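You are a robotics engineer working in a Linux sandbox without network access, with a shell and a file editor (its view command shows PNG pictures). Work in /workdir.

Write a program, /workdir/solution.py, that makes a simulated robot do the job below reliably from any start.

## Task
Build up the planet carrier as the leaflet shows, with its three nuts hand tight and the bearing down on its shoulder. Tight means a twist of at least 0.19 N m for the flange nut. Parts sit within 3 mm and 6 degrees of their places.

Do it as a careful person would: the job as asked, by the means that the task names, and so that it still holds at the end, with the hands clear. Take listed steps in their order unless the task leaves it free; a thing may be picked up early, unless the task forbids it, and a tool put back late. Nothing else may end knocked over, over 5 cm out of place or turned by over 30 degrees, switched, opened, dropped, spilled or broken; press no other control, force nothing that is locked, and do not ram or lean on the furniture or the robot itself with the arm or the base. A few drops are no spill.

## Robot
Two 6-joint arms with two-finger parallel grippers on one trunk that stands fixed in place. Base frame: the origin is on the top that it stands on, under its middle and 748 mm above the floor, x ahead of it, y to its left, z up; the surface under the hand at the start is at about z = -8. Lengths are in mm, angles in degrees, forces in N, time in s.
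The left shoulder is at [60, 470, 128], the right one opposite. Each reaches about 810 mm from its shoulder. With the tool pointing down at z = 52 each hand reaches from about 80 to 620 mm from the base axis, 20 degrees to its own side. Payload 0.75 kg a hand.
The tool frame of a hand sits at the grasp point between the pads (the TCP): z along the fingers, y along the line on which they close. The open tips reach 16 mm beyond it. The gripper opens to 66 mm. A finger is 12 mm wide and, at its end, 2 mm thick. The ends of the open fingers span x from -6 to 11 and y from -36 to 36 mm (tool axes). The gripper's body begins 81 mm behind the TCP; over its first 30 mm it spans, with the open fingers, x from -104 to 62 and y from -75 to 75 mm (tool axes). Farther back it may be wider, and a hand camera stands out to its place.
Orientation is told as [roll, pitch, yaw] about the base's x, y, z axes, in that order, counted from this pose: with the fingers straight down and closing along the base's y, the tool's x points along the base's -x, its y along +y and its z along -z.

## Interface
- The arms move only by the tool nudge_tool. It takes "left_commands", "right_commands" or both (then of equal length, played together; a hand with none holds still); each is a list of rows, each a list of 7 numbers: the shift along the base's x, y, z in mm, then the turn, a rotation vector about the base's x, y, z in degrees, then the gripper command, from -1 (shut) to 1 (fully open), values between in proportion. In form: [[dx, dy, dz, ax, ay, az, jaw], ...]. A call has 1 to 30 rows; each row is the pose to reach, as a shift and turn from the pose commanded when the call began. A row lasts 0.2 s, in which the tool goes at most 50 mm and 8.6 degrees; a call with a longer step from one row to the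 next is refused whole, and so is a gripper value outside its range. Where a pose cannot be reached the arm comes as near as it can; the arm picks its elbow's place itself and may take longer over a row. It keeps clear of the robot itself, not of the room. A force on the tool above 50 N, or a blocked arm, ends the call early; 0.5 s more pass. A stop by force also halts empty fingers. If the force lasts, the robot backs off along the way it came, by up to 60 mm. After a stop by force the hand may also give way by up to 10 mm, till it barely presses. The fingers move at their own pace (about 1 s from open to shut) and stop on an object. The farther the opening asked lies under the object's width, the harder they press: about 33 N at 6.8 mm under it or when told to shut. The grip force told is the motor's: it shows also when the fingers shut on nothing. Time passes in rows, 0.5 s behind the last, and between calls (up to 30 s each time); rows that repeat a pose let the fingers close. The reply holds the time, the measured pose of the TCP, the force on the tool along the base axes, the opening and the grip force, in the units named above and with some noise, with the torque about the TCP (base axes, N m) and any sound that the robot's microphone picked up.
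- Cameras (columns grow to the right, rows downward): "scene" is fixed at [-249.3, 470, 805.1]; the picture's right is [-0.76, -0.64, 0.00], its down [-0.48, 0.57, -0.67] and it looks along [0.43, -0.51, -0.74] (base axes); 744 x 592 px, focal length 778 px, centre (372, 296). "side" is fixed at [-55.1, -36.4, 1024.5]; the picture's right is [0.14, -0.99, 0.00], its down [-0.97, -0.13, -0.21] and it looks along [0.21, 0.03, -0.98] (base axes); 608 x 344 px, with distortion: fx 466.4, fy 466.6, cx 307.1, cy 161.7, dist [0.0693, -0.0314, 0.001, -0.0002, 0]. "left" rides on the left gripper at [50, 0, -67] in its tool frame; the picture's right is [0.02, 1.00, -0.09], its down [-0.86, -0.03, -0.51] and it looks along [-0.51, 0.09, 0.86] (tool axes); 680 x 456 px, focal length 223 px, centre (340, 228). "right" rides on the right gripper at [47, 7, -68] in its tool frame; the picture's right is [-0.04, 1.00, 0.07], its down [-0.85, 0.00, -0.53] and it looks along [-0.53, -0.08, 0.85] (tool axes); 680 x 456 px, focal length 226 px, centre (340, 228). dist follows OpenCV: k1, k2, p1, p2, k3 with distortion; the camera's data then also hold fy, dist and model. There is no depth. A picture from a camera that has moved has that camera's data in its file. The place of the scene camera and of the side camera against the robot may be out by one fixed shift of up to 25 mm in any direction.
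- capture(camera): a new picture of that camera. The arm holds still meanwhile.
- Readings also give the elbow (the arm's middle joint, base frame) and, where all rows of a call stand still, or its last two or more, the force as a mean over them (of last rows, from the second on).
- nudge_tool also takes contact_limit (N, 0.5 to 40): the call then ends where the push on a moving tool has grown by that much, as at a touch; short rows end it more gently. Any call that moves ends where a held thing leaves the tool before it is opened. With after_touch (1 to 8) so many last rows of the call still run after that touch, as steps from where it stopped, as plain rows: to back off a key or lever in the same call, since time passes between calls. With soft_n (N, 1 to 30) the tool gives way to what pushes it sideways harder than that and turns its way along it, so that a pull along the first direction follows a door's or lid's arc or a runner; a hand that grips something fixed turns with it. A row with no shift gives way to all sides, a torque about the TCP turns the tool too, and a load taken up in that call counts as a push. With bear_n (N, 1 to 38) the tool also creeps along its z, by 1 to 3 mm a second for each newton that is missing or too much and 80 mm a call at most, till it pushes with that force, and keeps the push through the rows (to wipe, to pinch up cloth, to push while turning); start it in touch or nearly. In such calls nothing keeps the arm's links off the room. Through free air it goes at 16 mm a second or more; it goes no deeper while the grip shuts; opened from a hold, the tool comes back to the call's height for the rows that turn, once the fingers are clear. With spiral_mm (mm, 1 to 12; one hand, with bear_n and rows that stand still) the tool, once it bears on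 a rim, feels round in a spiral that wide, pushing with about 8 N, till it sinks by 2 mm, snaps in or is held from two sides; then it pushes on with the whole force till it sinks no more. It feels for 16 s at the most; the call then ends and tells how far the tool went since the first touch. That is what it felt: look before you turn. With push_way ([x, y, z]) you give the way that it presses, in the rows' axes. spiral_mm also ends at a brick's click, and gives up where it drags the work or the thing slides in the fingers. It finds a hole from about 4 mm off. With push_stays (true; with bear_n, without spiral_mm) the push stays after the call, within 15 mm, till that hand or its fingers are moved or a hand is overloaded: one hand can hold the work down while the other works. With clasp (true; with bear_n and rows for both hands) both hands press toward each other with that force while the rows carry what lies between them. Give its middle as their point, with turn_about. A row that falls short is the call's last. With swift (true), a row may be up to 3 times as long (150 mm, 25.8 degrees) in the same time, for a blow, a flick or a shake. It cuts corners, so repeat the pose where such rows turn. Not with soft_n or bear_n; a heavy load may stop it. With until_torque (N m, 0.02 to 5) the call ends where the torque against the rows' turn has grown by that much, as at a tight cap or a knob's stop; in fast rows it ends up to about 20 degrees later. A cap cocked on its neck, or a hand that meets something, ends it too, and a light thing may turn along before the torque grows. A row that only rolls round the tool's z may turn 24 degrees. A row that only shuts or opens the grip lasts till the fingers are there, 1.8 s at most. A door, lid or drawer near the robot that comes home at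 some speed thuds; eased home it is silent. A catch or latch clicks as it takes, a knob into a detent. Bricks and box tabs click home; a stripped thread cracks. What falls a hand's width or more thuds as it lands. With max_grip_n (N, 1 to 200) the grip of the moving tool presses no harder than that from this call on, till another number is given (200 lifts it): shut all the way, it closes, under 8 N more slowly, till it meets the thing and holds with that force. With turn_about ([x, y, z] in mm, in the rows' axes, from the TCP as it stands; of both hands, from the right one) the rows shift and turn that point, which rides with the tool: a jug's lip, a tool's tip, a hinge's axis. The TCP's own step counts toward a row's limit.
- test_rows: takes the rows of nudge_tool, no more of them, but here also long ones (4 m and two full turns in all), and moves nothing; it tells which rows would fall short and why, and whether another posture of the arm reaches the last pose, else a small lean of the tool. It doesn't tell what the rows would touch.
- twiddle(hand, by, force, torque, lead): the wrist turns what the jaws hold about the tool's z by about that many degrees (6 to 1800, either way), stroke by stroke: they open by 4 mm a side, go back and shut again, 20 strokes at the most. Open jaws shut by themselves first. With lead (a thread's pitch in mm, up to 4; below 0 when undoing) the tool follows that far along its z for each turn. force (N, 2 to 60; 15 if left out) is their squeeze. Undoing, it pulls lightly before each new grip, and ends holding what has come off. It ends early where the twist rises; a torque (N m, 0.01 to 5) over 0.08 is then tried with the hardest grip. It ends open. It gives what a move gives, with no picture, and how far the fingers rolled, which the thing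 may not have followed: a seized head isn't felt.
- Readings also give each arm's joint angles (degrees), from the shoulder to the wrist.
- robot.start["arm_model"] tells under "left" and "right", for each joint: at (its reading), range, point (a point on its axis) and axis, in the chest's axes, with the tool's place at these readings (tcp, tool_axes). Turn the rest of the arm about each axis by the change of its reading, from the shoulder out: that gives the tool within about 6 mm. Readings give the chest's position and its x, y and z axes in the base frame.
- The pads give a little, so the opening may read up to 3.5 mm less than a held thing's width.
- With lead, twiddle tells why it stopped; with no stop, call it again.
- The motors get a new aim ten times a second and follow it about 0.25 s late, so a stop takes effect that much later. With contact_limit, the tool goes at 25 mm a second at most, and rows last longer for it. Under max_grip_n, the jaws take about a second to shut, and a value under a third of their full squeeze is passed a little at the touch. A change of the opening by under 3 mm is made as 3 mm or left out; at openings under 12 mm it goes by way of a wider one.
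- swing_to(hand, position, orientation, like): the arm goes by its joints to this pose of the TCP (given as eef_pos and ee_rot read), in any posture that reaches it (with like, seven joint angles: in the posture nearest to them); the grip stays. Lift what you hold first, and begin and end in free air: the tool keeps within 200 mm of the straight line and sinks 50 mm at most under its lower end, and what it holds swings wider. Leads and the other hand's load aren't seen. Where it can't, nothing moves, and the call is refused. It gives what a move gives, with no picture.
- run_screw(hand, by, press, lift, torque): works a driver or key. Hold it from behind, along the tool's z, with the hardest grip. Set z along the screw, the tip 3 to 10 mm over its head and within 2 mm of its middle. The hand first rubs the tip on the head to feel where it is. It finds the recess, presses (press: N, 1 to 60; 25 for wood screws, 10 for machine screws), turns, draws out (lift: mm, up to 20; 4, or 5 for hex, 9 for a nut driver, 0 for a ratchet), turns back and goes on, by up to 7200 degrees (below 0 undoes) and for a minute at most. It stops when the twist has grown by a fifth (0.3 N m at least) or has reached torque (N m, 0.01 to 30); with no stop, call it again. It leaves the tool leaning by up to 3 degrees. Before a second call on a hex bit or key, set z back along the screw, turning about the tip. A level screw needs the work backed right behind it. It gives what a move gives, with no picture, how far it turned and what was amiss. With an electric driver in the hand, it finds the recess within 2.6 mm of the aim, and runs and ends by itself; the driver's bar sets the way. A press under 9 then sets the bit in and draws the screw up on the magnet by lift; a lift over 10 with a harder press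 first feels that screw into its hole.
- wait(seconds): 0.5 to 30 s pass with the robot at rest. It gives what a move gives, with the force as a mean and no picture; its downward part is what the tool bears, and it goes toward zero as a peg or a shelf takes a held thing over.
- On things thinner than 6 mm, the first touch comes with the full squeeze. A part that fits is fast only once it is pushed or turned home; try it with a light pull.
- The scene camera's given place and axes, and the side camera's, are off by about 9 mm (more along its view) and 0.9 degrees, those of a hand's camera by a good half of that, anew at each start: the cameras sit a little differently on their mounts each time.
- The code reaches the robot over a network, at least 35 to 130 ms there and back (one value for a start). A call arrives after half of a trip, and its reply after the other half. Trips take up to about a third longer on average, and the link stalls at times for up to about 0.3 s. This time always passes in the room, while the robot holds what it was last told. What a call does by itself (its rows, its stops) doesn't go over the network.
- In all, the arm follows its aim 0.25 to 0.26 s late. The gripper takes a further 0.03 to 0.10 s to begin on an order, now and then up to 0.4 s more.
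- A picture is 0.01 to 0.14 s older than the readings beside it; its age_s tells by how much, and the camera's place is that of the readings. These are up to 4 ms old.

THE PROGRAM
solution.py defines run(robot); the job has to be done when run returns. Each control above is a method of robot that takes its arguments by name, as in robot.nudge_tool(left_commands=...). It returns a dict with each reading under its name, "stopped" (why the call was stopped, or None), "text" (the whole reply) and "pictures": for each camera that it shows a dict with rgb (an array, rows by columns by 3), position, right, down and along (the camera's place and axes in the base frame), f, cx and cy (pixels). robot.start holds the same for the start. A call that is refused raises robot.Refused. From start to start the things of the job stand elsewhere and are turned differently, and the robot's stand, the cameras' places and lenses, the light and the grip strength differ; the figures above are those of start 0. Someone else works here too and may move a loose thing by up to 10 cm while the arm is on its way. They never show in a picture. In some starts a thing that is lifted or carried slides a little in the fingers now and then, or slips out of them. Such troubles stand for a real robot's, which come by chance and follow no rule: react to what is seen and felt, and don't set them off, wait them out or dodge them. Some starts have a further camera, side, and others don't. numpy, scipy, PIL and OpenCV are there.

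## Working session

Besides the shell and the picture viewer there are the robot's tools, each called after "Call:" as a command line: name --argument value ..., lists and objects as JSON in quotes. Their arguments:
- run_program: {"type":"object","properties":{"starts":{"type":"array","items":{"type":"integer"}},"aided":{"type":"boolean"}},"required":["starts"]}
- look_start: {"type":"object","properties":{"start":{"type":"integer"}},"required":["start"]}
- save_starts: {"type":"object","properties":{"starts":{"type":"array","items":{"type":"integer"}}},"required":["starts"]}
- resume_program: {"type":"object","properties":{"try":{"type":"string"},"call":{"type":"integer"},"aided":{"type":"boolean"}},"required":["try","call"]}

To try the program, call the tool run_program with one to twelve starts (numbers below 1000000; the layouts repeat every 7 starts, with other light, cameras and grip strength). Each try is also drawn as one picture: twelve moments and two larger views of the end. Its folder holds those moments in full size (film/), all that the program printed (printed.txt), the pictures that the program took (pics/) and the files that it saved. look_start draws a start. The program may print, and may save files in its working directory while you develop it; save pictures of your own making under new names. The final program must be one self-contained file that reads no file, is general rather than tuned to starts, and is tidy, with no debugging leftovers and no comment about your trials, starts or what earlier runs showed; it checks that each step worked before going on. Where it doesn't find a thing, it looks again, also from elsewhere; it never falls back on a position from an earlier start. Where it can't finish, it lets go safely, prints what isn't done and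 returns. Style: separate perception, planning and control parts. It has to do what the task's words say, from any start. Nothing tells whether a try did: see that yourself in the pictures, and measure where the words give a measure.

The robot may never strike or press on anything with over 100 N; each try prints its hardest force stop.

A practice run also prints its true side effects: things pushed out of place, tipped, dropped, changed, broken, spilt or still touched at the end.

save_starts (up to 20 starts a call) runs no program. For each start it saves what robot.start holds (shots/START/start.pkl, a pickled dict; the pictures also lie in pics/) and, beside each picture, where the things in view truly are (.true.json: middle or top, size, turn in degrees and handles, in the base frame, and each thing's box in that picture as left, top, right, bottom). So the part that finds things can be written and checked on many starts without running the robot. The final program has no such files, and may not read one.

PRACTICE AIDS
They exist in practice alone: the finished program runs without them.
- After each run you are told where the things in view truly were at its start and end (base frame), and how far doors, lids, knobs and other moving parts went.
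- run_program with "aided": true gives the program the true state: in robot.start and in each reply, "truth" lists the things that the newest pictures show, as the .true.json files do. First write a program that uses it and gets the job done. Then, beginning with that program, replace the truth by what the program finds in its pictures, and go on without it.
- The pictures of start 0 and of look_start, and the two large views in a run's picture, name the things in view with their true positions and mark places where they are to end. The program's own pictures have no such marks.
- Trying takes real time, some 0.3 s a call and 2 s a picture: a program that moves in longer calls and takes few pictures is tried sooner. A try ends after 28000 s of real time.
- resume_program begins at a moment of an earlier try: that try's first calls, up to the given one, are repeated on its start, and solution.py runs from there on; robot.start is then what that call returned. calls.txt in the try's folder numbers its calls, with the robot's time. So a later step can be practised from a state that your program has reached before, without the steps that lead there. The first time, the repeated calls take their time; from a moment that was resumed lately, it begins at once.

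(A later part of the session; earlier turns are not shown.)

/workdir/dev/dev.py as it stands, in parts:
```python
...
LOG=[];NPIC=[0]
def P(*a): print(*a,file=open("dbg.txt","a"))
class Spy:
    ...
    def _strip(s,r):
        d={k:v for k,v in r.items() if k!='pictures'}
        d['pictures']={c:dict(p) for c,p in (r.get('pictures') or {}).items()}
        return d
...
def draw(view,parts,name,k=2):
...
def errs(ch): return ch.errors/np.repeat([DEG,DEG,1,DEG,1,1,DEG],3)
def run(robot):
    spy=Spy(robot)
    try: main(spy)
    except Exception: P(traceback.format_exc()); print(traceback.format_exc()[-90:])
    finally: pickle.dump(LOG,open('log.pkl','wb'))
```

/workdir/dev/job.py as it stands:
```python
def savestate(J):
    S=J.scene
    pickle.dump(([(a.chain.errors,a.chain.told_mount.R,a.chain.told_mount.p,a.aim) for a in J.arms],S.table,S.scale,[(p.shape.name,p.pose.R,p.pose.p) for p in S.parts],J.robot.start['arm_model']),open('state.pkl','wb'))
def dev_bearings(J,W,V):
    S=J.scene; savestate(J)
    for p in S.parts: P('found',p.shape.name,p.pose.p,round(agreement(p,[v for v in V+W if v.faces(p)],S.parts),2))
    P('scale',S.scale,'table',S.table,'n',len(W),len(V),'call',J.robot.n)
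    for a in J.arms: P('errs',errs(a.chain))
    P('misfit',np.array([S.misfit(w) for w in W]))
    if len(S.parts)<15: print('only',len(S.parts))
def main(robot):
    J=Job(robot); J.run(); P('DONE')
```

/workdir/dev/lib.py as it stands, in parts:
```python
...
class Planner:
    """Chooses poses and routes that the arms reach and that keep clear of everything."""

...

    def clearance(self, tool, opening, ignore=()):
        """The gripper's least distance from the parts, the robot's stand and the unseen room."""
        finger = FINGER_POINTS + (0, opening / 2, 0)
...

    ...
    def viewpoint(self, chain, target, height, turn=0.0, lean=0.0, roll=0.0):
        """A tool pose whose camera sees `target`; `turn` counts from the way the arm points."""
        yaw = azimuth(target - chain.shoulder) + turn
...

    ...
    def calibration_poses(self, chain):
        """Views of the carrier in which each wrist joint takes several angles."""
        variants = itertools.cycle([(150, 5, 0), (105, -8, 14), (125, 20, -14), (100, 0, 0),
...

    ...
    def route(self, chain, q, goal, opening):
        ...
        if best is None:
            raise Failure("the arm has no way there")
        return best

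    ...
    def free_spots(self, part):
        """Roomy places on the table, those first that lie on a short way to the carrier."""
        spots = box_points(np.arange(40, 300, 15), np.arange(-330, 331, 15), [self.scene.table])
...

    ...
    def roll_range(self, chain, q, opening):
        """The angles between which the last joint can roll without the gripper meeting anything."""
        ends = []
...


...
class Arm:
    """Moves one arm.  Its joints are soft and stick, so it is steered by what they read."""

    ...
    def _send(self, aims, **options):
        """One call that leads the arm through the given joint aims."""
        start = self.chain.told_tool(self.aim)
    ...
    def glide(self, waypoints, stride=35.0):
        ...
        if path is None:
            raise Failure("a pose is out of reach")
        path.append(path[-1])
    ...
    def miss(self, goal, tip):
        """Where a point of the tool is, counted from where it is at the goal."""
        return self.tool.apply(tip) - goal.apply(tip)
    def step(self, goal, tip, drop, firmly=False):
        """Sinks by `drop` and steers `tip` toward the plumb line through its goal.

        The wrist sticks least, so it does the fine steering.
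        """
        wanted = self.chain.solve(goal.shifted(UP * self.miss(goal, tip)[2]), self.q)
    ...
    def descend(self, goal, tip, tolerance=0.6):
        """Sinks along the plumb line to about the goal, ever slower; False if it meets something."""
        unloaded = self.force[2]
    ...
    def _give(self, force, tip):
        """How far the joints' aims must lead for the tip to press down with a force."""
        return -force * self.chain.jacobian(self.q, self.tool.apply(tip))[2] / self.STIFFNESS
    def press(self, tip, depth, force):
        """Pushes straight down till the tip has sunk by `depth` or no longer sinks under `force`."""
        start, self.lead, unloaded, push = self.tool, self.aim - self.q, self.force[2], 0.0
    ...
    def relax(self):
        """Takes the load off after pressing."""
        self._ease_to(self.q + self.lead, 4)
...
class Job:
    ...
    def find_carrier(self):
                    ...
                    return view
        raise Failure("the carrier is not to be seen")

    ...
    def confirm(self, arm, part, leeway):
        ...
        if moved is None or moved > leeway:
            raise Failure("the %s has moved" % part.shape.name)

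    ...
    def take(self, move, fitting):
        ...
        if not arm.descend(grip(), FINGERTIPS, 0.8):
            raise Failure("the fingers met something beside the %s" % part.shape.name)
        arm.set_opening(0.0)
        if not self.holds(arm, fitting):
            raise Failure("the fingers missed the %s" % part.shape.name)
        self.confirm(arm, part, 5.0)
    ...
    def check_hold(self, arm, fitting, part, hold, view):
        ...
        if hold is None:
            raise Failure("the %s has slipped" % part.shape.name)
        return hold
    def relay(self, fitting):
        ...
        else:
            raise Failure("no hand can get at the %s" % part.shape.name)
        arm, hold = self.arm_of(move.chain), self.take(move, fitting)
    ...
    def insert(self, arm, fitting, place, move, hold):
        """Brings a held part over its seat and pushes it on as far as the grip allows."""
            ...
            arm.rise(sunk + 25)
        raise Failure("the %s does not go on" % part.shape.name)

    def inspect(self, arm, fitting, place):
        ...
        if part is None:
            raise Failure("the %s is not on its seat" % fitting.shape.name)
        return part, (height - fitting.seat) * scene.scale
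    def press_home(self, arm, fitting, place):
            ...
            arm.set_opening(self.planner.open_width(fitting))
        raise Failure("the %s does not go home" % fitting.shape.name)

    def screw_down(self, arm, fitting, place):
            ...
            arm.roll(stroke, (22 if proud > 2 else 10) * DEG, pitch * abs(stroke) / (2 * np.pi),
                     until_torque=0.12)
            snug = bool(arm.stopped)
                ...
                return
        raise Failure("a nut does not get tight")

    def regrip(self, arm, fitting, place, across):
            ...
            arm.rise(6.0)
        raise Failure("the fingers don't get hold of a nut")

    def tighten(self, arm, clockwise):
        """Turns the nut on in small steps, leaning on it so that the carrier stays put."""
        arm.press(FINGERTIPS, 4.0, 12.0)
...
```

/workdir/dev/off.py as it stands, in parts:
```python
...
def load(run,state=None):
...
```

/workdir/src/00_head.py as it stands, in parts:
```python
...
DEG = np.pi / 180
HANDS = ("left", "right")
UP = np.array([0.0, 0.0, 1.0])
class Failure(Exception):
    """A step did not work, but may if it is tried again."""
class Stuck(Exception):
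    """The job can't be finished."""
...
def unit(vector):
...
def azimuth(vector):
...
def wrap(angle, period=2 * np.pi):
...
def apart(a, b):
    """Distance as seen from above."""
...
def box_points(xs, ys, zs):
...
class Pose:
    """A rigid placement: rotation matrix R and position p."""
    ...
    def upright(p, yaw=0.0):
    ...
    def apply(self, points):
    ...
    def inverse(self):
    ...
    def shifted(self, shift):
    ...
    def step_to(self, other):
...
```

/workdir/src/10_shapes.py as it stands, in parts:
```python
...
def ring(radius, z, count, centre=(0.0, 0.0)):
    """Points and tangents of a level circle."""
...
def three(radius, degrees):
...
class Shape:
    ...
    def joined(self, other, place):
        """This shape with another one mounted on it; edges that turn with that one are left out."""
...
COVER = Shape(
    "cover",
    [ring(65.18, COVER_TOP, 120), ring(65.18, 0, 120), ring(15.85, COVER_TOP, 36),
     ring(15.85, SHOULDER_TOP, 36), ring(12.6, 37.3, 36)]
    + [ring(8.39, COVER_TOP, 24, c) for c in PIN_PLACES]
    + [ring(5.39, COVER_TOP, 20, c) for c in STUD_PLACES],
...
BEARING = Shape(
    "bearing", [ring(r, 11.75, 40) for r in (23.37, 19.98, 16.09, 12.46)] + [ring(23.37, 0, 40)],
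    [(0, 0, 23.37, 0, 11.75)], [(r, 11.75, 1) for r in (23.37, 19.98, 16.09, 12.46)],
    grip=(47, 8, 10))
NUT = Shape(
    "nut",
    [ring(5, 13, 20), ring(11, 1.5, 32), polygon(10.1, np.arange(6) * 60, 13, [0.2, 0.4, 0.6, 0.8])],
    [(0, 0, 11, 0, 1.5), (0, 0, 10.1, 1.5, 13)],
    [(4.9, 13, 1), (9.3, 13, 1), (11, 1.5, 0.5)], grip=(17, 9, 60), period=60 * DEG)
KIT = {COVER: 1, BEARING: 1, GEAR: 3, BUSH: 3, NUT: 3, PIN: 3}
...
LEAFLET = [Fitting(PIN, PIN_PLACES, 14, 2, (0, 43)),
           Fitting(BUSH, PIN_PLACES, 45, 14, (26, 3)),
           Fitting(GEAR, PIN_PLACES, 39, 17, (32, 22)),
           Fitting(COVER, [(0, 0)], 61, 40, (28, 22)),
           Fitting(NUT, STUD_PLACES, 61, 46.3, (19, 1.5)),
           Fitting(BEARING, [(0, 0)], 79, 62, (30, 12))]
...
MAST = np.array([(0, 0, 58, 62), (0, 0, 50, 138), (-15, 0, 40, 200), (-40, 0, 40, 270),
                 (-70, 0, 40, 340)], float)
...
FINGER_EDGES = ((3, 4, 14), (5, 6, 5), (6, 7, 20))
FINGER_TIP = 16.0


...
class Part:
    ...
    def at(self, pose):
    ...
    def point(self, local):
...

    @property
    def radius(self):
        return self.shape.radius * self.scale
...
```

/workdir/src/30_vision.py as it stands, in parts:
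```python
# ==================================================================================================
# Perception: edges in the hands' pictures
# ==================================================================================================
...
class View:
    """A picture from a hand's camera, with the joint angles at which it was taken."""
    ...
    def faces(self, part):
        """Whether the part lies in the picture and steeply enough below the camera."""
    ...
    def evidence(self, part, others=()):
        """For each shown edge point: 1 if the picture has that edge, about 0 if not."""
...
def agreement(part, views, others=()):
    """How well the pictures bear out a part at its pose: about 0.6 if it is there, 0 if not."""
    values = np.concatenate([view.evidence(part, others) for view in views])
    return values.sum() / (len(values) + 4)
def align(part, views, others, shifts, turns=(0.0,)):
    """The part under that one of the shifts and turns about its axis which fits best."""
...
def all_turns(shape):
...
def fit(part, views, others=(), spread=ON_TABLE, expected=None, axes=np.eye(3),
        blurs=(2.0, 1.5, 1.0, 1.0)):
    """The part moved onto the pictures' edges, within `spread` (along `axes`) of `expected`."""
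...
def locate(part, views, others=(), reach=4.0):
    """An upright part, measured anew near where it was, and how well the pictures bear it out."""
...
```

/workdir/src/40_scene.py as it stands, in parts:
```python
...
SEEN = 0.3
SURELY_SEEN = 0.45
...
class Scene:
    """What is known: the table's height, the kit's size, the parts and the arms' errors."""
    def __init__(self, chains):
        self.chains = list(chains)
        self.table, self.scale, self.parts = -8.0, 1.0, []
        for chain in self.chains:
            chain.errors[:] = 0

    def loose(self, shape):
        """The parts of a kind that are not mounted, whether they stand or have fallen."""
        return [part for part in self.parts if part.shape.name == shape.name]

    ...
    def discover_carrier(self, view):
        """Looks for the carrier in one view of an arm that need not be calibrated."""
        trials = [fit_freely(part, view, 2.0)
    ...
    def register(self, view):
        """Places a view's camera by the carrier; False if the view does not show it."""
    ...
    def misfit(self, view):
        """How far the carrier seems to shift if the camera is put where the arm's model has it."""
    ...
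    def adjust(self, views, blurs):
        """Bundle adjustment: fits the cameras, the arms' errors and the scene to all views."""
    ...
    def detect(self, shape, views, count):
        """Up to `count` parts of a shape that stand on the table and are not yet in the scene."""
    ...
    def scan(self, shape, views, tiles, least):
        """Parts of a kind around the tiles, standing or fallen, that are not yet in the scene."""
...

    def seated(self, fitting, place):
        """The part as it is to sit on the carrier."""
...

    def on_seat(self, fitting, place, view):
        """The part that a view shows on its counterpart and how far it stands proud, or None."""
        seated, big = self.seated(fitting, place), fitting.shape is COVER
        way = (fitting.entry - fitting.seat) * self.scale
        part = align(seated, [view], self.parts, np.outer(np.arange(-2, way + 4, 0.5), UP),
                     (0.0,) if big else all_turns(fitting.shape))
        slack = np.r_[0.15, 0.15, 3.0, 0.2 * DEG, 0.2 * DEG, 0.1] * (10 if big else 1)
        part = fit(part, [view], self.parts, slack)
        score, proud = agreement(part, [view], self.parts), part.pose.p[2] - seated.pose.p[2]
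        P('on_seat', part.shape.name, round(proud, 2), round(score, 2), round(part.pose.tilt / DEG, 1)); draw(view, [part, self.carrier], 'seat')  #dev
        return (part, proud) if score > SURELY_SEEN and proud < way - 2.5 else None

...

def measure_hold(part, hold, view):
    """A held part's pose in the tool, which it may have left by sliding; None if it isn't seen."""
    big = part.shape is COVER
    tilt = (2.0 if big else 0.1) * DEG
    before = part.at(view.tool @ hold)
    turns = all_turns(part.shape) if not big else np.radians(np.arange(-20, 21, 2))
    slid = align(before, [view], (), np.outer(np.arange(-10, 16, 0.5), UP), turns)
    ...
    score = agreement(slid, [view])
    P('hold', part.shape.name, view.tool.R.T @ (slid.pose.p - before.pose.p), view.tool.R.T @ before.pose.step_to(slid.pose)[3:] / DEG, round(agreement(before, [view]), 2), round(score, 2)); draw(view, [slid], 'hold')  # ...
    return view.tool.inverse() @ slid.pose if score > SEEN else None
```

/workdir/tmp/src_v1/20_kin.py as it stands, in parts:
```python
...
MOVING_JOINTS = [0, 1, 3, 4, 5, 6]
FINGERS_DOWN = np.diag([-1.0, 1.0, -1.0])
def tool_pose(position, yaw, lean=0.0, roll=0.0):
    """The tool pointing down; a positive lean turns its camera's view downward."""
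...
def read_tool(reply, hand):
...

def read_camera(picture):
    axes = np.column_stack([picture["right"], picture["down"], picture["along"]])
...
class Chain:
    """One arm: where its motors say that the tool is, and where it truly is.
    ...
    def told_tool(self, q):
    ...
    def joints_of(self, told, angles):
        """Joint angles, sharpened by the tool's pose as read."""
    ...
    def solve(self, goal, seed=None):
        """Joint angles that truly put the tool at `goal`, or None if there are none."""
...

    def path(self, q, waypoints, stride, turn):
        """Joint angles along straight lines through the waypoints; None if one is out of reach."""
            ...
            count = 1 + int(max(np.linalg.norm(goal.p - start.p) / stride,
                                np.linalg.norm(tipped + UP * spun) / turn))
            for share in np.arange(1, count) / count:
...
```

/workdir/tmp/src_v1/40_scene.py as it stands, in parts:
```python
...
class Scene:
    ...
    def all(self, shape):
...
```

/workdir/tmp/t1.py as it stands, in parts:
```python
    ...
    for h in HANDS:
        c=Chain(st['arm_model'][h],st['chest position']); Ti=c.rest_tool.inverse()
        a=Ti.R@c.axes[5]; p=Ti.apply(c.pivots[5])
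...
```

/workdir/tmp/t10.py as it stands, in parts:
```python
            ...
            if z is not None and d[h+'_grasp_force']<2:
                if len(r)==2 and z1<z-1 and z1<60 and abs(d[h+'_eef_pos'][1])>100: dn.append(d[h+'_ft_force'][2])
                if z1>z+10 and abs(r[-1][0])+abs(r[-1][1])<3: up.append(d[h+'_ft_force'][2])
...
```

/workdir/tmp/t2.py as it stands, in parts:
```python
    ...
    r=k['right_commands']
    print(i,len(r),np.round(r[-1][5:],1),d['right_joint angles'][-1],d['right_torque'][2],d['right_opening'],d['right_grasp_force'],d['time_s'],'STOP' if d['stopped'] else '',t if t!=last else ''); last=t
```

View /workdir/start0/pics/000_scene.png

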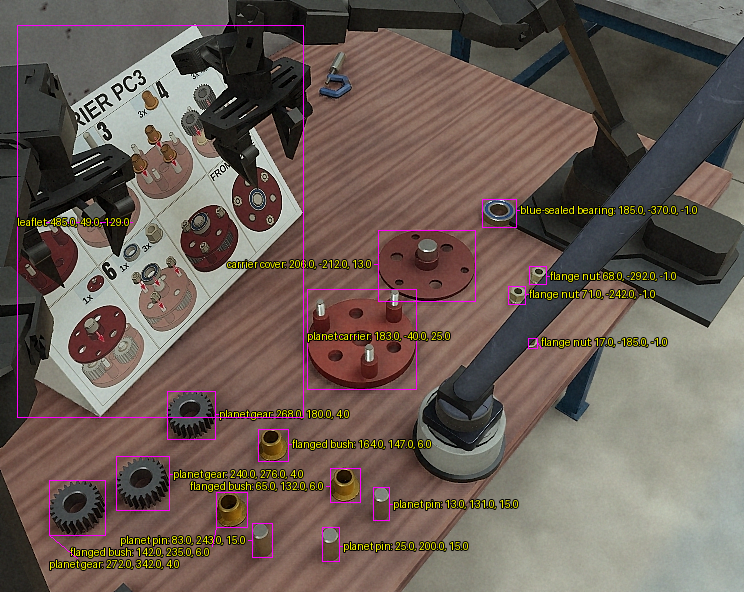

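```bash
cd /workdir && ls runs/016_start0 runs/016_start0/pics | head -40; ls shots/0 shots/0/pics; python3 -c "
import json
d=json.load(open('shots/0/pics/000_scene.true.json'))
print(type(d)); 
for e in (d if isinstance(d,list) else d.get('things',d)): print(e)
" | cut -c1-260; grep -n "tighten\|stroke\|range\|regrip\|rest" runs/016_start3/dbg.txt | tail -70
```

```text
runs/016_start0:
calls.txt
dbg.txt
film
film.png
log.pkl
ov
pics
printed.txt
solution.py
state.pkl

runs/016_start0/pics:
000_left.json
000_left.png
000_right.json
000_right.png
000_scene.json
000_scene.png
000_side.json
000_side.png
005_left.json
005_left.png
008_left.json
008_left.png
010_left.json
010_left.png
012_left.json
012_left.png
015_left.json
015_left.png
017_left.json
017_left.png
019_left.json
019_left.png
022_left.json
022_left.png
024_left.json
024_left.png
026_left.json
shots/0:
pics
start.pkl

shots/0/pics:
000_left.json
000_left.png
000_left.true.json
000_right.json
000_right.png
000_right.true.json
000_scene.json
000_scene.png
000_scene.true.json
000_side.json
000_side.png
000_side.true.json
<class 'dict'>
{'name': 'planet pin', 'centre': [13.0, 131.0, 15.0], 'size': [17.0, 17.0, 46.0], 'yaw': -48.0, 'tilt': 0, 'foot_top_z': [-8.0, 39.0], 'box': [373, 487, 389, 520]}
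{'name': 'flanged bush', 'centre': [65.0, 132.0, 6.0], 'size': [34.0, 34.0, 26.0], 'yaw': -73.0, 'tilt': 0, 'foot_top_z': [-8.0, 19.0], 'box': [330, 468, 360, 502]}
{'name': 'planet gear', 'centre': [268.0, 180.0, 4.0], 'size': [53.0, 53.0, 24.0], 'yaw': -90.0, 'tilt': 0, 'foot_top_z': [-8.0, 16.0], 'box': [167, 391, 215, 439]}
{'name': 'planet pin', 'centre': [25.0, 200.0, 15.0], 'size': [17.0, 17.0, 46.0], 'yaw': -117.0, 'tilt': 0, 'foot_top_z': [-8.0, 39.0], 'box': [322, 527, 339, 561]}
{'name': 'flanged bush', 'centre': [164.0, 147.0, 6.0], 'size': [34.0, 34.0, 26.0], 'yaw': -113.0, 'tilt': 0, 'foot_top_z': [-8.0, 19.0], 'box': [258, 429, 288, 461]}
{'name': 'planet gear', 'centre': [240.0, 276.0, 4.0], 'size': [53.0, 53.0, 24.0], 'yaw': -117.0, 'tilt': 0, 'foot_top_z': [-8.0, 16.0], 'box': [116, 456, 169, 510]}
{'name': 'planet pin', 'centre': [83.0, 243.0, 15.0], 'size': [17.0, 17.0, 46.0], 'yaw': -98.0, 'tilt': 0, 'foot_top_z': [-8.0, 39.0], 'box': [252, 523, 272, 557]}
{'name': 'flanged bush', 'centre': [142.0, 235.0, 6.0], 'size': [34.0, 34.0, 26.0], 'yaw': -108.0, 'tilt': 0, 'foot_top_z': [-8.0, 19.0], 'box': [216, 492, 247, 527]}
{'name': 'planet gear', 'centre': [272.0, 342.0, 4.0], 'size': [53.0, 53.0, 24.0], 'yaw': -28.0, 'tilt': 0, 'foot_top_z': [-8.0, 16.0], 'box': [49, 480, 105, 535]}
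{'name': 'carrier cover', 'centre': [206.0, -212.0, 13.0], 'size': [140.0, 140.0, 42.0], 'yaw': -66.0, 'tilt': 0, 'foot_top_z': [-8.0, 34.0], 'box': [378, 230, 475, 301]}
{'name': 'blue-sealed bearing', 'centre': [185.0, -370.0, -1.0], 'size': [51.0, 51.0, 13.0], 'yaw': -119.0, 'tilt': 0, 'foot_top_z': [-8.0, 5.0], 'box': [482, 199, 516, 227]}
{'name': 'flange nut', 'centre': [17.0, -185.0, -1.0], 'size': [24.0, 24.0, 14.0], 'yaw': -105.0, 'tilt': 0, 'foot_top_z': [-8.0, 6.0], 'box': [528, 338, 537, 348]}
{'name': 'flange nut', 'centre': [71.0, -242.0, -1.0], 'size': [24.0, 24.0, 14.0], 'yaw': -97.0, 'tilt': 0, 'foot_top_z': [-8.0, 6.0], 'box': [508, 286, 525, 304]}
{'name': 'flange nut', 'centre': [68.0, -292.0, -1.0], 'size': [24.0, 24.0, 14.0], 'yaw': -85.0, 'tilt': 0, 'foot_top_z': [-8.0, 6.0], 'box': [529, 266, 546, 284]}
{'name': 'leaflet', 'centre': [485.0, 49.0, 129.0], 'size': [433.0, 198.0, 273.0], 'yaw': -82.0, 'tilt': 0, 'foot_top_z': [-8.0, 266.0], 'box': [17, 25, 303, 417]}
{'name': 'planet carrier', 'centre': [183.0, -40.0, 25.0], 'size': [142.0, 142.0, 66.0], 'yaw': -130.0, 'tilt': 0, 'foot_top_z': [-8.0, 58.0], 'box': [307, 289, 416, 389]}
386: tighten 90.5 [210.1  26.2  56.3] [-1.3 -3.  14.9] 0.28 17.0
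387: tighten 92.4 [210.   26.3  56.4] [ 0.1 -0.2 15.6] 0.23 17.0
388: tighten 94.6 [209.7  26.4  56.4] [-0.8 -0.4 15.6] 0.26 17.0
389: tighten 96.4 [209.5  26.4  56.4] [-1.5 -4.5 12.7] 0.26 17.0
390: tighten 98.7 [209.2  26.7  56.5] [ 0.6  0.7 15. ] 0.17 17.0
391: tighten 100.5 [209.   26.8  56.5] [-2.8 -4.6 14. ] 0.16 17.0
392: tighten 102.7 [208.7  26.9  56.5] [-0.5 -0.2 15.2] 0.17 17.0
393: tighten 104.6 [208.6  27.   56.3] [-0.7 -0.7 14.4] 0.11 17.0
394: tighten 106.7 [208.4  27.1  56.3] [-0.7 -2.9 13.9] 0.13 16.6
395: tighten 109.1 [208.2  27.4  56.2] [-1.5  0.  13.2] -0.08 16.6
396: tighten 110.9 [207.9  27.8  56.4] [-2.  -5.3 14. ] -0.03 16.3
397: tighten 112.9 [207.8  28.   56.4] [-0.8 -0.1 13.2] 0.02 16.0
398: tighten 114.9 [207.6  28.3  56.4] [-1.4  1.6 13.9] -0.07 15.7
399: tighten 116.9 [207.6  28.5  56.4] [-0.9  0.6 13.6] -0.01 15.4
400: tighten 119.1 [207.4  28.7  56.4] [-1.2 -0.8 13.6] 0.03 15.4
401: tighten 121.0 [207.4  28.9  56.4] [-1.8 -0.7 13.1] 0.02 15.0
402: tighten 122.9 [207.4  28.8  56.4] [-0.6  1.8 13.2] 0.1 15.0
404:stroke 961 130 [0.  3.1 0.6] -0.13 15.0
407:regrip [ 0.55 -0.19  0.05] [-0.26 -0.01  0.04] 15.0
415: tighten 66.4 [212.1  27.   59.1] [ 0.3 -0.9 12.7] 0.31 15.0
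416: tighten 68.4 [212.1  26.9  58.9] [ 1.1  4.  14.4] 0.36 15.4
417: tighten 70.5 [212.   26.8  58.6] [ 1.1  3.7 14.2] 0.35 15.4
418: tighten 72.7 [212.   26.7  58.3] [ 0.7  4.  11.7] 0.39 15.4
419: rest 0.28
420: tighten 74.5 [212.   26.6  58.2] [ 1.1  4.3 11.8] 0.36 15.7
421: tighten 76.7 [212.1  26.7  57.8] [-0.4 -0.5 11.3] 0.36 16.0
422: tighten 79.0 [212.2  26.5  57.6] [ 1.9  4.8 12.5] 0.33 16.3
423: tighten 81.0 [212.2  26.4  57.3] [-0.2 -0.2 11.4] 0.28 16.3
424: tighten 83.0 [212.   26.   57.1] [-0.8  0.2 11.1] 0.29 16.6
425: tighten 85.1 [211.9  25.9  56.8] [-0.7 -0.1 11.1] 0.26 16.6
426: tighten 87.4 [211.9  25.8  56.6] [-0.4 -0.9 11. ] 0.23 16.6
427: tighten 88.8 [212.   25.8  56.4] [ 1.3  3.7 11.1] 0.31 17.0
428: tighten 91.0 [212.3  25.6  56.3] [ 0.7  2.  11.7] 0.25 17.0
429: tighten 93.0 [212.5  25.4  56.4] [ 2.4  4.9 12. ] 0.26 17.0
430: tighten 95.4 [212.6  25.1  56.4] [ 0.4 -0.6 10.3] 0.2 17.0
431: tighten 97.1 [212.7  24.9  56.4] [ 0.8 -0.1 10.4] 0.2 17.0
432: tighten 98.9 [212.9  24.7  56.5] [-0.5  1.  13.2] 0.21 17.0
433: tighten 101.1 [213.2  24.3  56.6] [ 1.6  3.6 14.6] 0.16 17.0
434: tighten 103.3 [213.3  24.1  56.6] [-0.1 -2.  13.2] 0.16 17.0
435: tighten 105.3 [213.4  23.8  56.6] [ 1.  -1.5 14.1] 0.15 17.0
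436: tighten 107.1 [213.4  23.6  56.5] [ 1.1 -0.5 14.4] 0.16 16.6
437: tighten 109.4 [213.5  23.3  56.5] [ 0.  -1.9 12.6] 0.09 16.6
438: tighten 111.7 [213.6  23.   56.4] [-1.2 -0.9 13.3] 0.06 16.6
439: tighten 113.6 [213.6  22.7  56.4] [ 0.1 -0.4 14.4] 0.06 16.3
440: tighten 115.9 [213.7  22.3  56.6] [-1.4 -6.7 13.5] -0.18 16.0
441: tighten 118.1 [213.7  21.8  56.6] [-1.1 -6.5 16.2] -0.01 15.7
442: tighten 119.5 [213.8  21.6  56.6] [-1.5 -5.4 15.6] 0.03 15.4
443: tighten 121.6 [213.7  21.3  56.6] [-0.4 -5.2 15. ] 0.01 15.4
444: tighten 123.5 [213.6  21.1  56.6] [-0.3 -4.5 15.3] 0.05 15.0
445: tighten 125.3 [213.4  20.9  56.6] [-1.4 -7.4 14.7] 0.11 15.0
447:stroke 1018 130 [ 1.2 -0.7  1. ] -0.04 15.0
450:regrip [ 0.    0.2  -0.53] [ 0.19  0.27 -0.44] 15.0
456: tighten 67.4 [212.   27.1  58.1] [-1.6 -7.5 12.7] 0.39 15.0
457: rest 0.24
458: tighten 69.3 [212.   27.   57.9] [-1.4 -7.  12.3] 0.37 15.4
459: rest 0.27
460: tighten 71.2 [212.1  26.9  57.5] [-1.1 -9.  13.8] 0.38 15.4
461: rest 0.29
462: tighten 73.3 [212.2  26.8  57.2] [-0.7 -7.7 12.8] 0.43 15.7
463: rest 0.36
484:range -155.78624913153467 154.21375086846535
485:stroke 1103 155 [-0.7 -1.1  2.1] 0.04 15.0
488:regrip [ 0.1  -0.37 -0.72] [-0.36 -0.5   0.45] 15.0
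489:stroke 1117 156 [-0.6 -0.7 -2.8] 0.06 15.0
492:regrip [-0.63 -0.17 -0.66] [-0.09 -0.49  0.57] 15.0
493:stroke 1131 156 [-0.7  0.  -0.4] 0.05 15.0
496:regrip [-0.39 -0.31 -0.77] [-0.25 -0.28  0.34] 14.7
497:stroke 1146 156 [-1.2 -3.3 -3.7] 0.07 14.7
517:    proud = self.regrip(arm, fitting, place, GRIP_X if snug else 0.0)
518:  File "solution.py", line 1538, in regrip
```

```bash
cd /workdir && grep -h "STOP" runs/016_*/dbg.txt | sort | uniq -c | cut -c1-200; for r in 0 3; do grep -h "on_seat" runs/016_start$r/dbg.txt | awk '{printf "%s:%s/%s ", $2,$3,$4}'; echo; grep -h "^found" runs/016_start$r/dbg.txt | awk '{printf "%s:%s ", $2,$NF}'; echo; done; cat > tmp/t12.py <<'E'
import pickle,numpy as np
L=pickle.load(open('/workdir/runs/016_start3/log.pkl','rb'))
prev={}
out=[]
for i,(n,k,d) in enumerate(L):
    if n=='nudge_tool':
        h='left' if 'left_commands' in k else 'right'; j=k[h+'_commands'][-1][6]
        if h in prev and prev[h][0]!=j and len(k[h+'_commands'])==3:
            seq=[(L[m][2][h+'_opening'],L[m][2][h+'_grasp_force'],round(L[m][2]['time_s']-prev[h][2],1)) for m in range(i,i+3) if L[m][0]=='nudge_tool' and len(L[m][1].get(h+'_commands',[]))==3]
            out.append((i,prev[h][1],round((j+1)*33,1),seq))
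        prev[h]=(j,d[h+'_opening'],d['time_s'])
for o in out[:8]+out[36:42]: print(o)
E
python3 tmp/t12.py
```

```text
      1 STOP stopped in row 11 (left hand): the held thing left the tool; the commanded pose is now the measured one
      2 STOP stopped in row 3 (right hand): the torque grew by the amount asked; the commanded pose is now the measured one
      1 STOP stopped in row 6 (right hand): the torque grew by the amount asked; the commanded pose is now the measured one
      1 STOP stopped in row 7 (left hand): the held thing left the tool; the commanded pose is now the measured one
      1 STOP stopped in row 7 (right hand): the torque grew by the amount asked; the commanded pose is now the measured one
      1 STOP stopped in row 8 (left hand): the held thing left the tool; the commanded pose is now the measured one
      1 STOP stopped in row 8 (right hand): the held thing left the tool; the commanded pose is now the measured one
      1 STOP stopped in row 9 (right hand): the torque grew by the amount asked; the commanded pose is now the measured one
pin:-0.88/0.52 pin:-1.15/0.7 pin:-0.74/0.65 pin:-1.26/0.66 pin:-0.21/0.68 pin:-0.97/0.74 bush:-3.08/0.56 bush:-1.9/0.71 bush:-0.42/0.79 bush:-0.62/0.69 bush:0.06/0.79 bush:-0.54/0.76 gear:0.81/0.82 gear:1.52/0.85 gear:1.1/0.85 gear:0.73/0.79 gear:0.98/0.83 gear:0.72/0.83 gear:1.01/0.91 cover:-0.2/0.78 cover:-0.17/0.76 nut:7.88/0.58 nut:6.65/0.73 nut:5.48/0.74 nut:4.24/0.77 nut:2.77/0.8 nut:1.6/0.81 nut:0.36/0.8 nut:0.45/0.77 nut:0.71/0.74 nut:8.31/0.63 nut:7.25/0.66 nut:6.1/0.68 nut:5.79/0.72 nut:4.99/0.72 nut:4.6/0.75 nut:3.52/0.79 nut:2.96/0.73 nut:1.87/0.74 nut:1.21/0.67 nut:0.39/0.72 nut:0.49/0.8 nut:1.23/0.75 
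carrier:0.82 cover:0.82 bearing:0.92 gear:0.81 gear:0.7 gear:0.77 bush:0.85 bush:0.82 bush:0.8 nut:0.88 nut:0.86 nut:0.88 pin:0.78 pin:0.78 pin:0.75 
pin:13.6/0.54 pin:-0.09/0.51 pin:-0.87/0.58 pin:0.08/0.39 pin:-0.08/0.68 pin:-0.72/0.56 pin:-0.52/0.67 bush:-1.3/0.68 bush:-1.63/0.66 bush:-2.06/0.76 bush:-1.44/0.71 bush:-1.84/0.66 bush:-0.25/0.58 gear:12.42/0.59 gear:12.2/0.7 gear:0.15/0.79 gear:11.55/0.66 gear:12.1/0.75 gear:1.25/0.82 gear:0.07/0.81 gear:0.51/0.82 cover:0.33/0.83 cover:0.21/0.81 nut:10.29/0.59 nut:7.99/0.73 nut:7.26/0.73 nut:6.0/0.75 nut:4.77/0.75 nut:3.9/0.78 nut:2.79/0.79 nut:1.71/0.85 nut:0.63/0.87 nut:-0.39/0.82 nut:-0.08/0.81 nut:-0.48/0.81 nut:-0.77/0.77 nut:9.33/0.54 nut:9.16/0.78 nut:8.19/0.71 nut:6.91/0.68 nut:5.61/0.79 
carrier:0.81 cover:0.82 bearing:0.93 gear:0.58 gear:0.43 gear:0.54 bush:0.67 bush:0.7 bush:0.67 nut:0.88 nut:0.86 nut:0.88 pin:0.8 pin:0.72 pin:0.72 
(117, 29.1, 0.0, [(13.4, 32.3, 1.6), (13.4, 32.7, 2.8)])
(180, 13.4, 28.8, [(29.4, 0.0, 1.8)])
(200, 29.4, 0.0, [(13.4, 33.5, 1.6), (13.4, 33.6, 2.8)])
(228, 13.4, 28.8, [(28.5, 0.0, 1.7)])
(248, 28.5, 0.0, [(13.4, 32.4, 1.4), (13.4, 33.2, 2.6)])
(285, 13.4, 28.8, [(29.4, 0.1, 1.7)])
(307, 34.2, 0.0, [(19.2, 33.1, 1.6), (19.2, 33.4, 2.8)])
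(342, 19.2, 33.9, [(34.2, 0.0, 1.8)])
(885, 27.8, 0.0, [(15.0, 33.2, 1.6), (15.0, 32.8, 2.8)])
(889, 15.0, 27.8, [(27.8, 0.0, 1.8)])
(895, 27.8, 0.0, [(14.7, 33.3, 1.6), (14.7, 33.0, 2.8)])
(899, 15.0, 27.8, [(27.8, 0.1, 1.4)])
(905, 27.8, 0.0, [(15.0, 33.1, 1.4), (15.0, 32.9, 2.6)])
(909, 15.0, 27.8, [(28.2, 0.0, 1.5)])
```

```bash
cd /workdir && cat > src/50_plan.py <<'E'
# ==================================================================================================
# Planning
# ==================================================================================================

HOVER = 36.0
FINGER_ROOM = 14.0
WIDE_OPEN = 66.0
PAD = np.array([3.0, 0.0, 11.0])  # midway between the pads' ends, in tool axes
PAD_ON_AXIS = PAD * UP
LEANS = np.radians([0, -8, 8, -16, 16, -24, 24, 32])
FINGER_SECTIONS = np.array([(-70, -32, 24, 8, 40), (-40, -22, 20, 5, 26), (-10, -11, 14, 2, 12),
                            (16, -2, 9, 0, 2)], float)  # z, then the spans in x and in y


def finger_points():
    layers = []
    for z in np.linspace(-70, 16, 15):
        x0, x1, y0, y1 = (np.interp(z, FINGER_SECTIONS[:, 0], c) for c in FINGER_SECTIONS.T[1:])
        layers.append(box_points(np.linspace(x0, x1, 5), np.linspace(y0, y1, 3), [z]))
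    return np.vstack(layers)


FINGER_POINTS = finger_points()
BODY_POINTS = np.vstack([
    box_points(np.linspace(-104, 62, 7), np.linspace(-75, 75, 7), (-81, -110)),
    box_points((-125, -50, 0, 50), (-50, 0, 50), (-150,)),
    box_points((-50, 0, 50), (-50, 0, 50), (-200,)),
    box_points((35, 55, 75), (-22, 0, 22), (-58, -90))])


def gripper_points(opening):
    finger = FINGER_POINTS + (0, opening / 2, 0)
    return np.vstack([finger, finger * (1, -1, 1), BODY_POINTS])


def open_width(part):
    return min(part.width + FINGER_ROOM, WIDE_OPEN)


def pinching(point, yaw, lean=0.0, pad=PAD):
    """The tool with its pads at a point, or a little above it if they lean."""
    tool = tool_pose((0, 0, 0), yaw, lean)
    return tool.shifted(point + 5 * abs(lean) * UP - tool.apply(pad))


def grips(part, lean):
    """The poses in which the tool can stand around a part."""
    pad = PAD_ON_AXIS if part.shape is NUT and not lean else PAD
    return [pinching(part.point(part.shape.pinch), part.pose.yaw + turn, lean, pad)
            for turn in np.arange(0, 359 * DEG, part.shape.grip_turn)]


def holding(load, target, like):
    """The tool's pose, turned about as `like` is, that has its load upright at the target."""
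    turn = wrap(like.yaw - (target @ load.pose.inverse()).yaw)
    if load.shape is COVER:
        turn -= wrap(turn, COVER.period)
    return target @ Pose.upright((0, 0, 0), turn) @ load.pose.inverse()


def home(chain):
    position = np.array([190.0, 0.62 * chain.shoulder[1], 200.0])
    return tool_pose(position, azimuth(position - chain.shoulder))


class Move(NamedTuple):
    """An arm, the part that it takes, the tool's pose on that part, and where the tool lets go."""
    chain: Chain
    part: Part
    grip: Pose
    release: Pose


class Planner:
    """Chooses poses and routes that the arms reach and that keep clear of everything."""

    def __init__(self, scene):
        self.scene = scene
        shoulders = [chain.shoulder[:2] for chain in scene.chains]
        self.stand = np.vstack([MAST] + [[(*xy, 110, 25), (*xy, 65, 150)] for xy in shoulders])
        self.open_table = np.vstack([ring(200, 0, 12, xy)[0][:, :2] for xy in shoulders])

    # ---- room ------------------------------------------------------------------------------------

    def _columns(self, ignore=()):
        parts = [part.columns() for part in self.scene.parts if part not in ignore]
        return np.vstack([np.zeros((0, 4))] + parts)

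    def _ground(self, points):
        """The table is free where parts have been; beyond, things may rise like a leaning board."""
        free = [ring(part.radius + 30, 0, 12, part.pose.p[:2])[0][:, :2] for part in self.scene.parts]
        hull = self.open_table = cv2.convexHull(np.float32(np.vstack([self.open_table] + free)))[:, 0]
        outward = unit(np.roll(hull, -1, axis=0) - hull) @ [[0, -1], [1, 0]]
        beyond = (points[:, :2] @ outward.T - (hull @ outward.T).max(axis=0)).max(axis=1)
        return self.scene.table + 1.43 * beyond

    def clearance(self, tool, opening, ignore=()):
        """The gripper's least distance from the parts, the robot's stand and the unseen room."""
        points = tool.apply(gripper_points(opening))
        columns = self._columns(ignore)
        columns = np.vstack([self.stand, columns[columns[:, 3] > points[:, 2].min()]])
        beside = apart(points[:, None, :2], columns[:, :2]) - columns[:, 2]
        return min(np.maximum(beside, points[:, 2:] - columns[:, 3]).min(),
                   0.7 * (points[:, 2] - self._ground(points)).min(),
                   tool.apply(BODY_POINTS)[:, 2].min() - self.scene.table - 4)

    def free_spots(self, part):
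        """Roomy places on the table, those first that lie on a short way to the carrier."""
        spots = box_points(np.arange(50, 260, 15), np.arange(-330, 331, 15), [self.scene.table])
        columns = np.vstack([self._columns([part]), self.stand + (0, 0, 30, 0)])
        room = (apart(spots[:, None, :2], columns[:, :2]) - columns[:, 2]).min(axis=1) - part.radius
        room = np.minimum(room, 0.7 * (self.scene.table - self._ground(spots)) - part.radius)
        way = apart(spots, part.pose.p) + 2 * apart(spots, self.scene.carrier.pose.p)
        chosen = []
        for i in np.argsort(way - 8 * np.minimum(room, 45)):
            if room[i] > 14 and all(apart(spots[i], other) > 45 for other in chosen):
                chosen.append(spots[i])
        return chosen[:8]

    # ---- views -----------------------------------------------------------------------------------

    def viewpoint(self, chain, target, height, turn=0.0, lean=0.0, roll=0.0):
        """A tool pose whose camera sees `target`; `turn` counts from the way the arm points."""
        yaw = azimuth(target[:2] - chain.shoulder[:2]) + turn
        tool = tool_pose((0, 0, self.scene.table + height), yaw, lean, roll)
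        camera = tool @ chain.mount()
        sight = camera.R @ (0, -0.35, 1)
        seen = camera.p + sight * (self.scene.table - camera.p[2]) / sight[2]
        return tool.shifted(np.r_[target[:2] - seen[:2], 0])

    def is_safe(self, chain, tool):
        return self.clearance(tool, WIDE_OPEN) > 12 and chain.solve(tool) is not None

    def calibration_poses(self, chain):
        """Views of the carrier in which each wrist joint takes several angles."""
        variants = itertools.cycle([(150, 5, 0), (108, -8, 14), (125, 20, -14), (105, 0, 0),
                                    (135, 16, 16), (115, -6, -16)])
        poses = [self.viewpoint(chain, self.scene.carrier.pose.p, height, *np.radians([turn, *tilt]))
                 for turn, (height, *tilt) in zip(np.linspace(-120, 120, 16), variants)]
        return [pose for pose in poses if self.is_safe(chain, pose)]

    def survey_poses(self, chain, targets, turns, lowest):
        """For each target and turn the lowest safe view from above, if there is one."""
        poses = []
        for target, turn in itertools.product(targets, turns):
            choices = (self.viewpoint(chain, target, height, (turn + more) * DEG, 12 * DEG)
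                       for height in range(lowest, 231, 30) for more in (0, 25, -25, 50, -50, 80, -80))
            poses += itertools.islice((pose for pose in choices if self.is_safe(chain, pose)), 1)
        return poses

    # ---- routes ----------------------------------------------------------------------------------

    def route(self, chain, q, goal, opening, load, stride):
        """Joint angles up, across and down to the goal; a load goes no higher than it has to."""
        points, floor = gripper_points(opening), 95.0
        if load:
            rims = [ring(r * load.radius, z, 16)[0] for r in (0.5, 1) for z in (0, load.height)]
            points = np.vstack([points, load.pose.apply(np.vstack(rims))])
            floor = max([part.height for part in self.scene.parts[1:]] + [15]) + 10
        best, best_clearance = None, -np.inf
        for between, lift in itertools.product(([], [home(chain)]), (0, 60)):
            line = chain.path(q, between + [goal], stride)
            if not line:
                continue
            tools = self._raised([chain.tool(angles) for angles in [q] + line], points, floor + lift)
            path = chain.path(q, tools + [goal], 1.3 * stride)
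            clearances = [self.clearance(tool, opening) for tool in tools]
            if path and min(clearances) > best_clearance + 2:
                best, best_clearance = path, min(clearances)
                if best_clearance > min(14, clearances[0], clearances[-1]) - 2:
                    break
        if best is None:
            raise Failure("the arm has no way there")
        return best

    def _raised(self, tools, points, floor):
        """The poses at heights that take the given points of the tool over everything."""
        columns, heights = self._columns(), []
        for tool in tools:
            placed = tool.apply(points)
            near = apart(placed[:, None, :2], columns[:, :2]) - columns[:, 2] < 20
            over = np.where(near, columns[:, 3] + 18, -np.inf)
            needed = np.maximum(over.max(axis=1, initial=self.scene.table + floor),
                                self._ground(placed) + 15)
            heights.append(tool.p[2] + (needed - placed[:, 2]).max())
        places = np.array([tool.p for tool in tools])
        heights = np.maximum(heights, places[[0, -1], 2].min())
        heights[[0, -1]] = np.maximum(heights[[0, -1]], places[[0, -1], 2])
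        along = np.cumsum(np.r_[0, apart(places[1:], places[:-1])])
        heights = (heights - np.abs(along[:, None] - along)).max(axis=1)
        return [tool.shifted(UP * (z - tool.p[2])) for tool, z in zip(tools, heights)]

    # ---- grips -----------------------------------------------------------------------------------

    def _merit(self, chain, tool, opening, ignore):
        """How good a pose is for the tool to come down to; -inf if it won't do."""
        if apart(tool.p, chain.shoulder) > 700:
            return -np.inf
        room = self.clearance(tool, opening, ignore)
        q = chain.solve(tool) if room > 2 else None
        above = None if q is None else chain.solve(tool.shifted(UP * 90), q)
        if (above is None or above[2] < 32 * DEG or min(q[4], above[4]) < 20 * DEG
                or max(abs(q[5]), abs(above[5])) > 160 * DEG):
            return -np.inf
        return min(room, 9.0) - abs(q[5])

    def _rate(self, chain, tools, part, ignore):
        return np.array([self._merit(chain, tool, open_width(part), ignore) for tool in tools])

    def plan_reach(self, part):
        """The arm and the pose that suit best to stand upright around a part."""
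        tools = grips(part, 0.0)
        merits = np.array([self._rate(chain, tools, part, [part]) for chain in self.scene.chains])
        if merits.max() == -np.inf:
            raise Failure("no hand can get at the %s" % part.shape.name)
        i, j = np.unravel_index(merits.argmax(), merits.shape)
        return self.scene.chains[i], tools[j]

    def plan_move(self, parts, targets, leans):
        """How one of the parts gets to the first of the targets that it can; None if to none."""
        for lean in leans:
            starts = [(chain, part, self._rate(chain, grips(part, lean), part, [part]))
                      for chain in self.scene.chains for part in parts]
            starts = [start for start in starts if start[2].max() > -np.inf]
            for target in targets if starts else ():
                releases, moves = grips(target, lean), []
                ends = {chain: self._rate(chain, releases, target, parts)
                        for chain in {start[0] for start in starts}}
                for chain, part, merits in starts:
                    merits = merits[:, None] + ends[chain] - apart(part.pose.p, target.pose.p) / 50
                    if part.shape is COVER:
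                        turns = np.subtract(*np.indices(merits.shape)) * COVER.grip_turn
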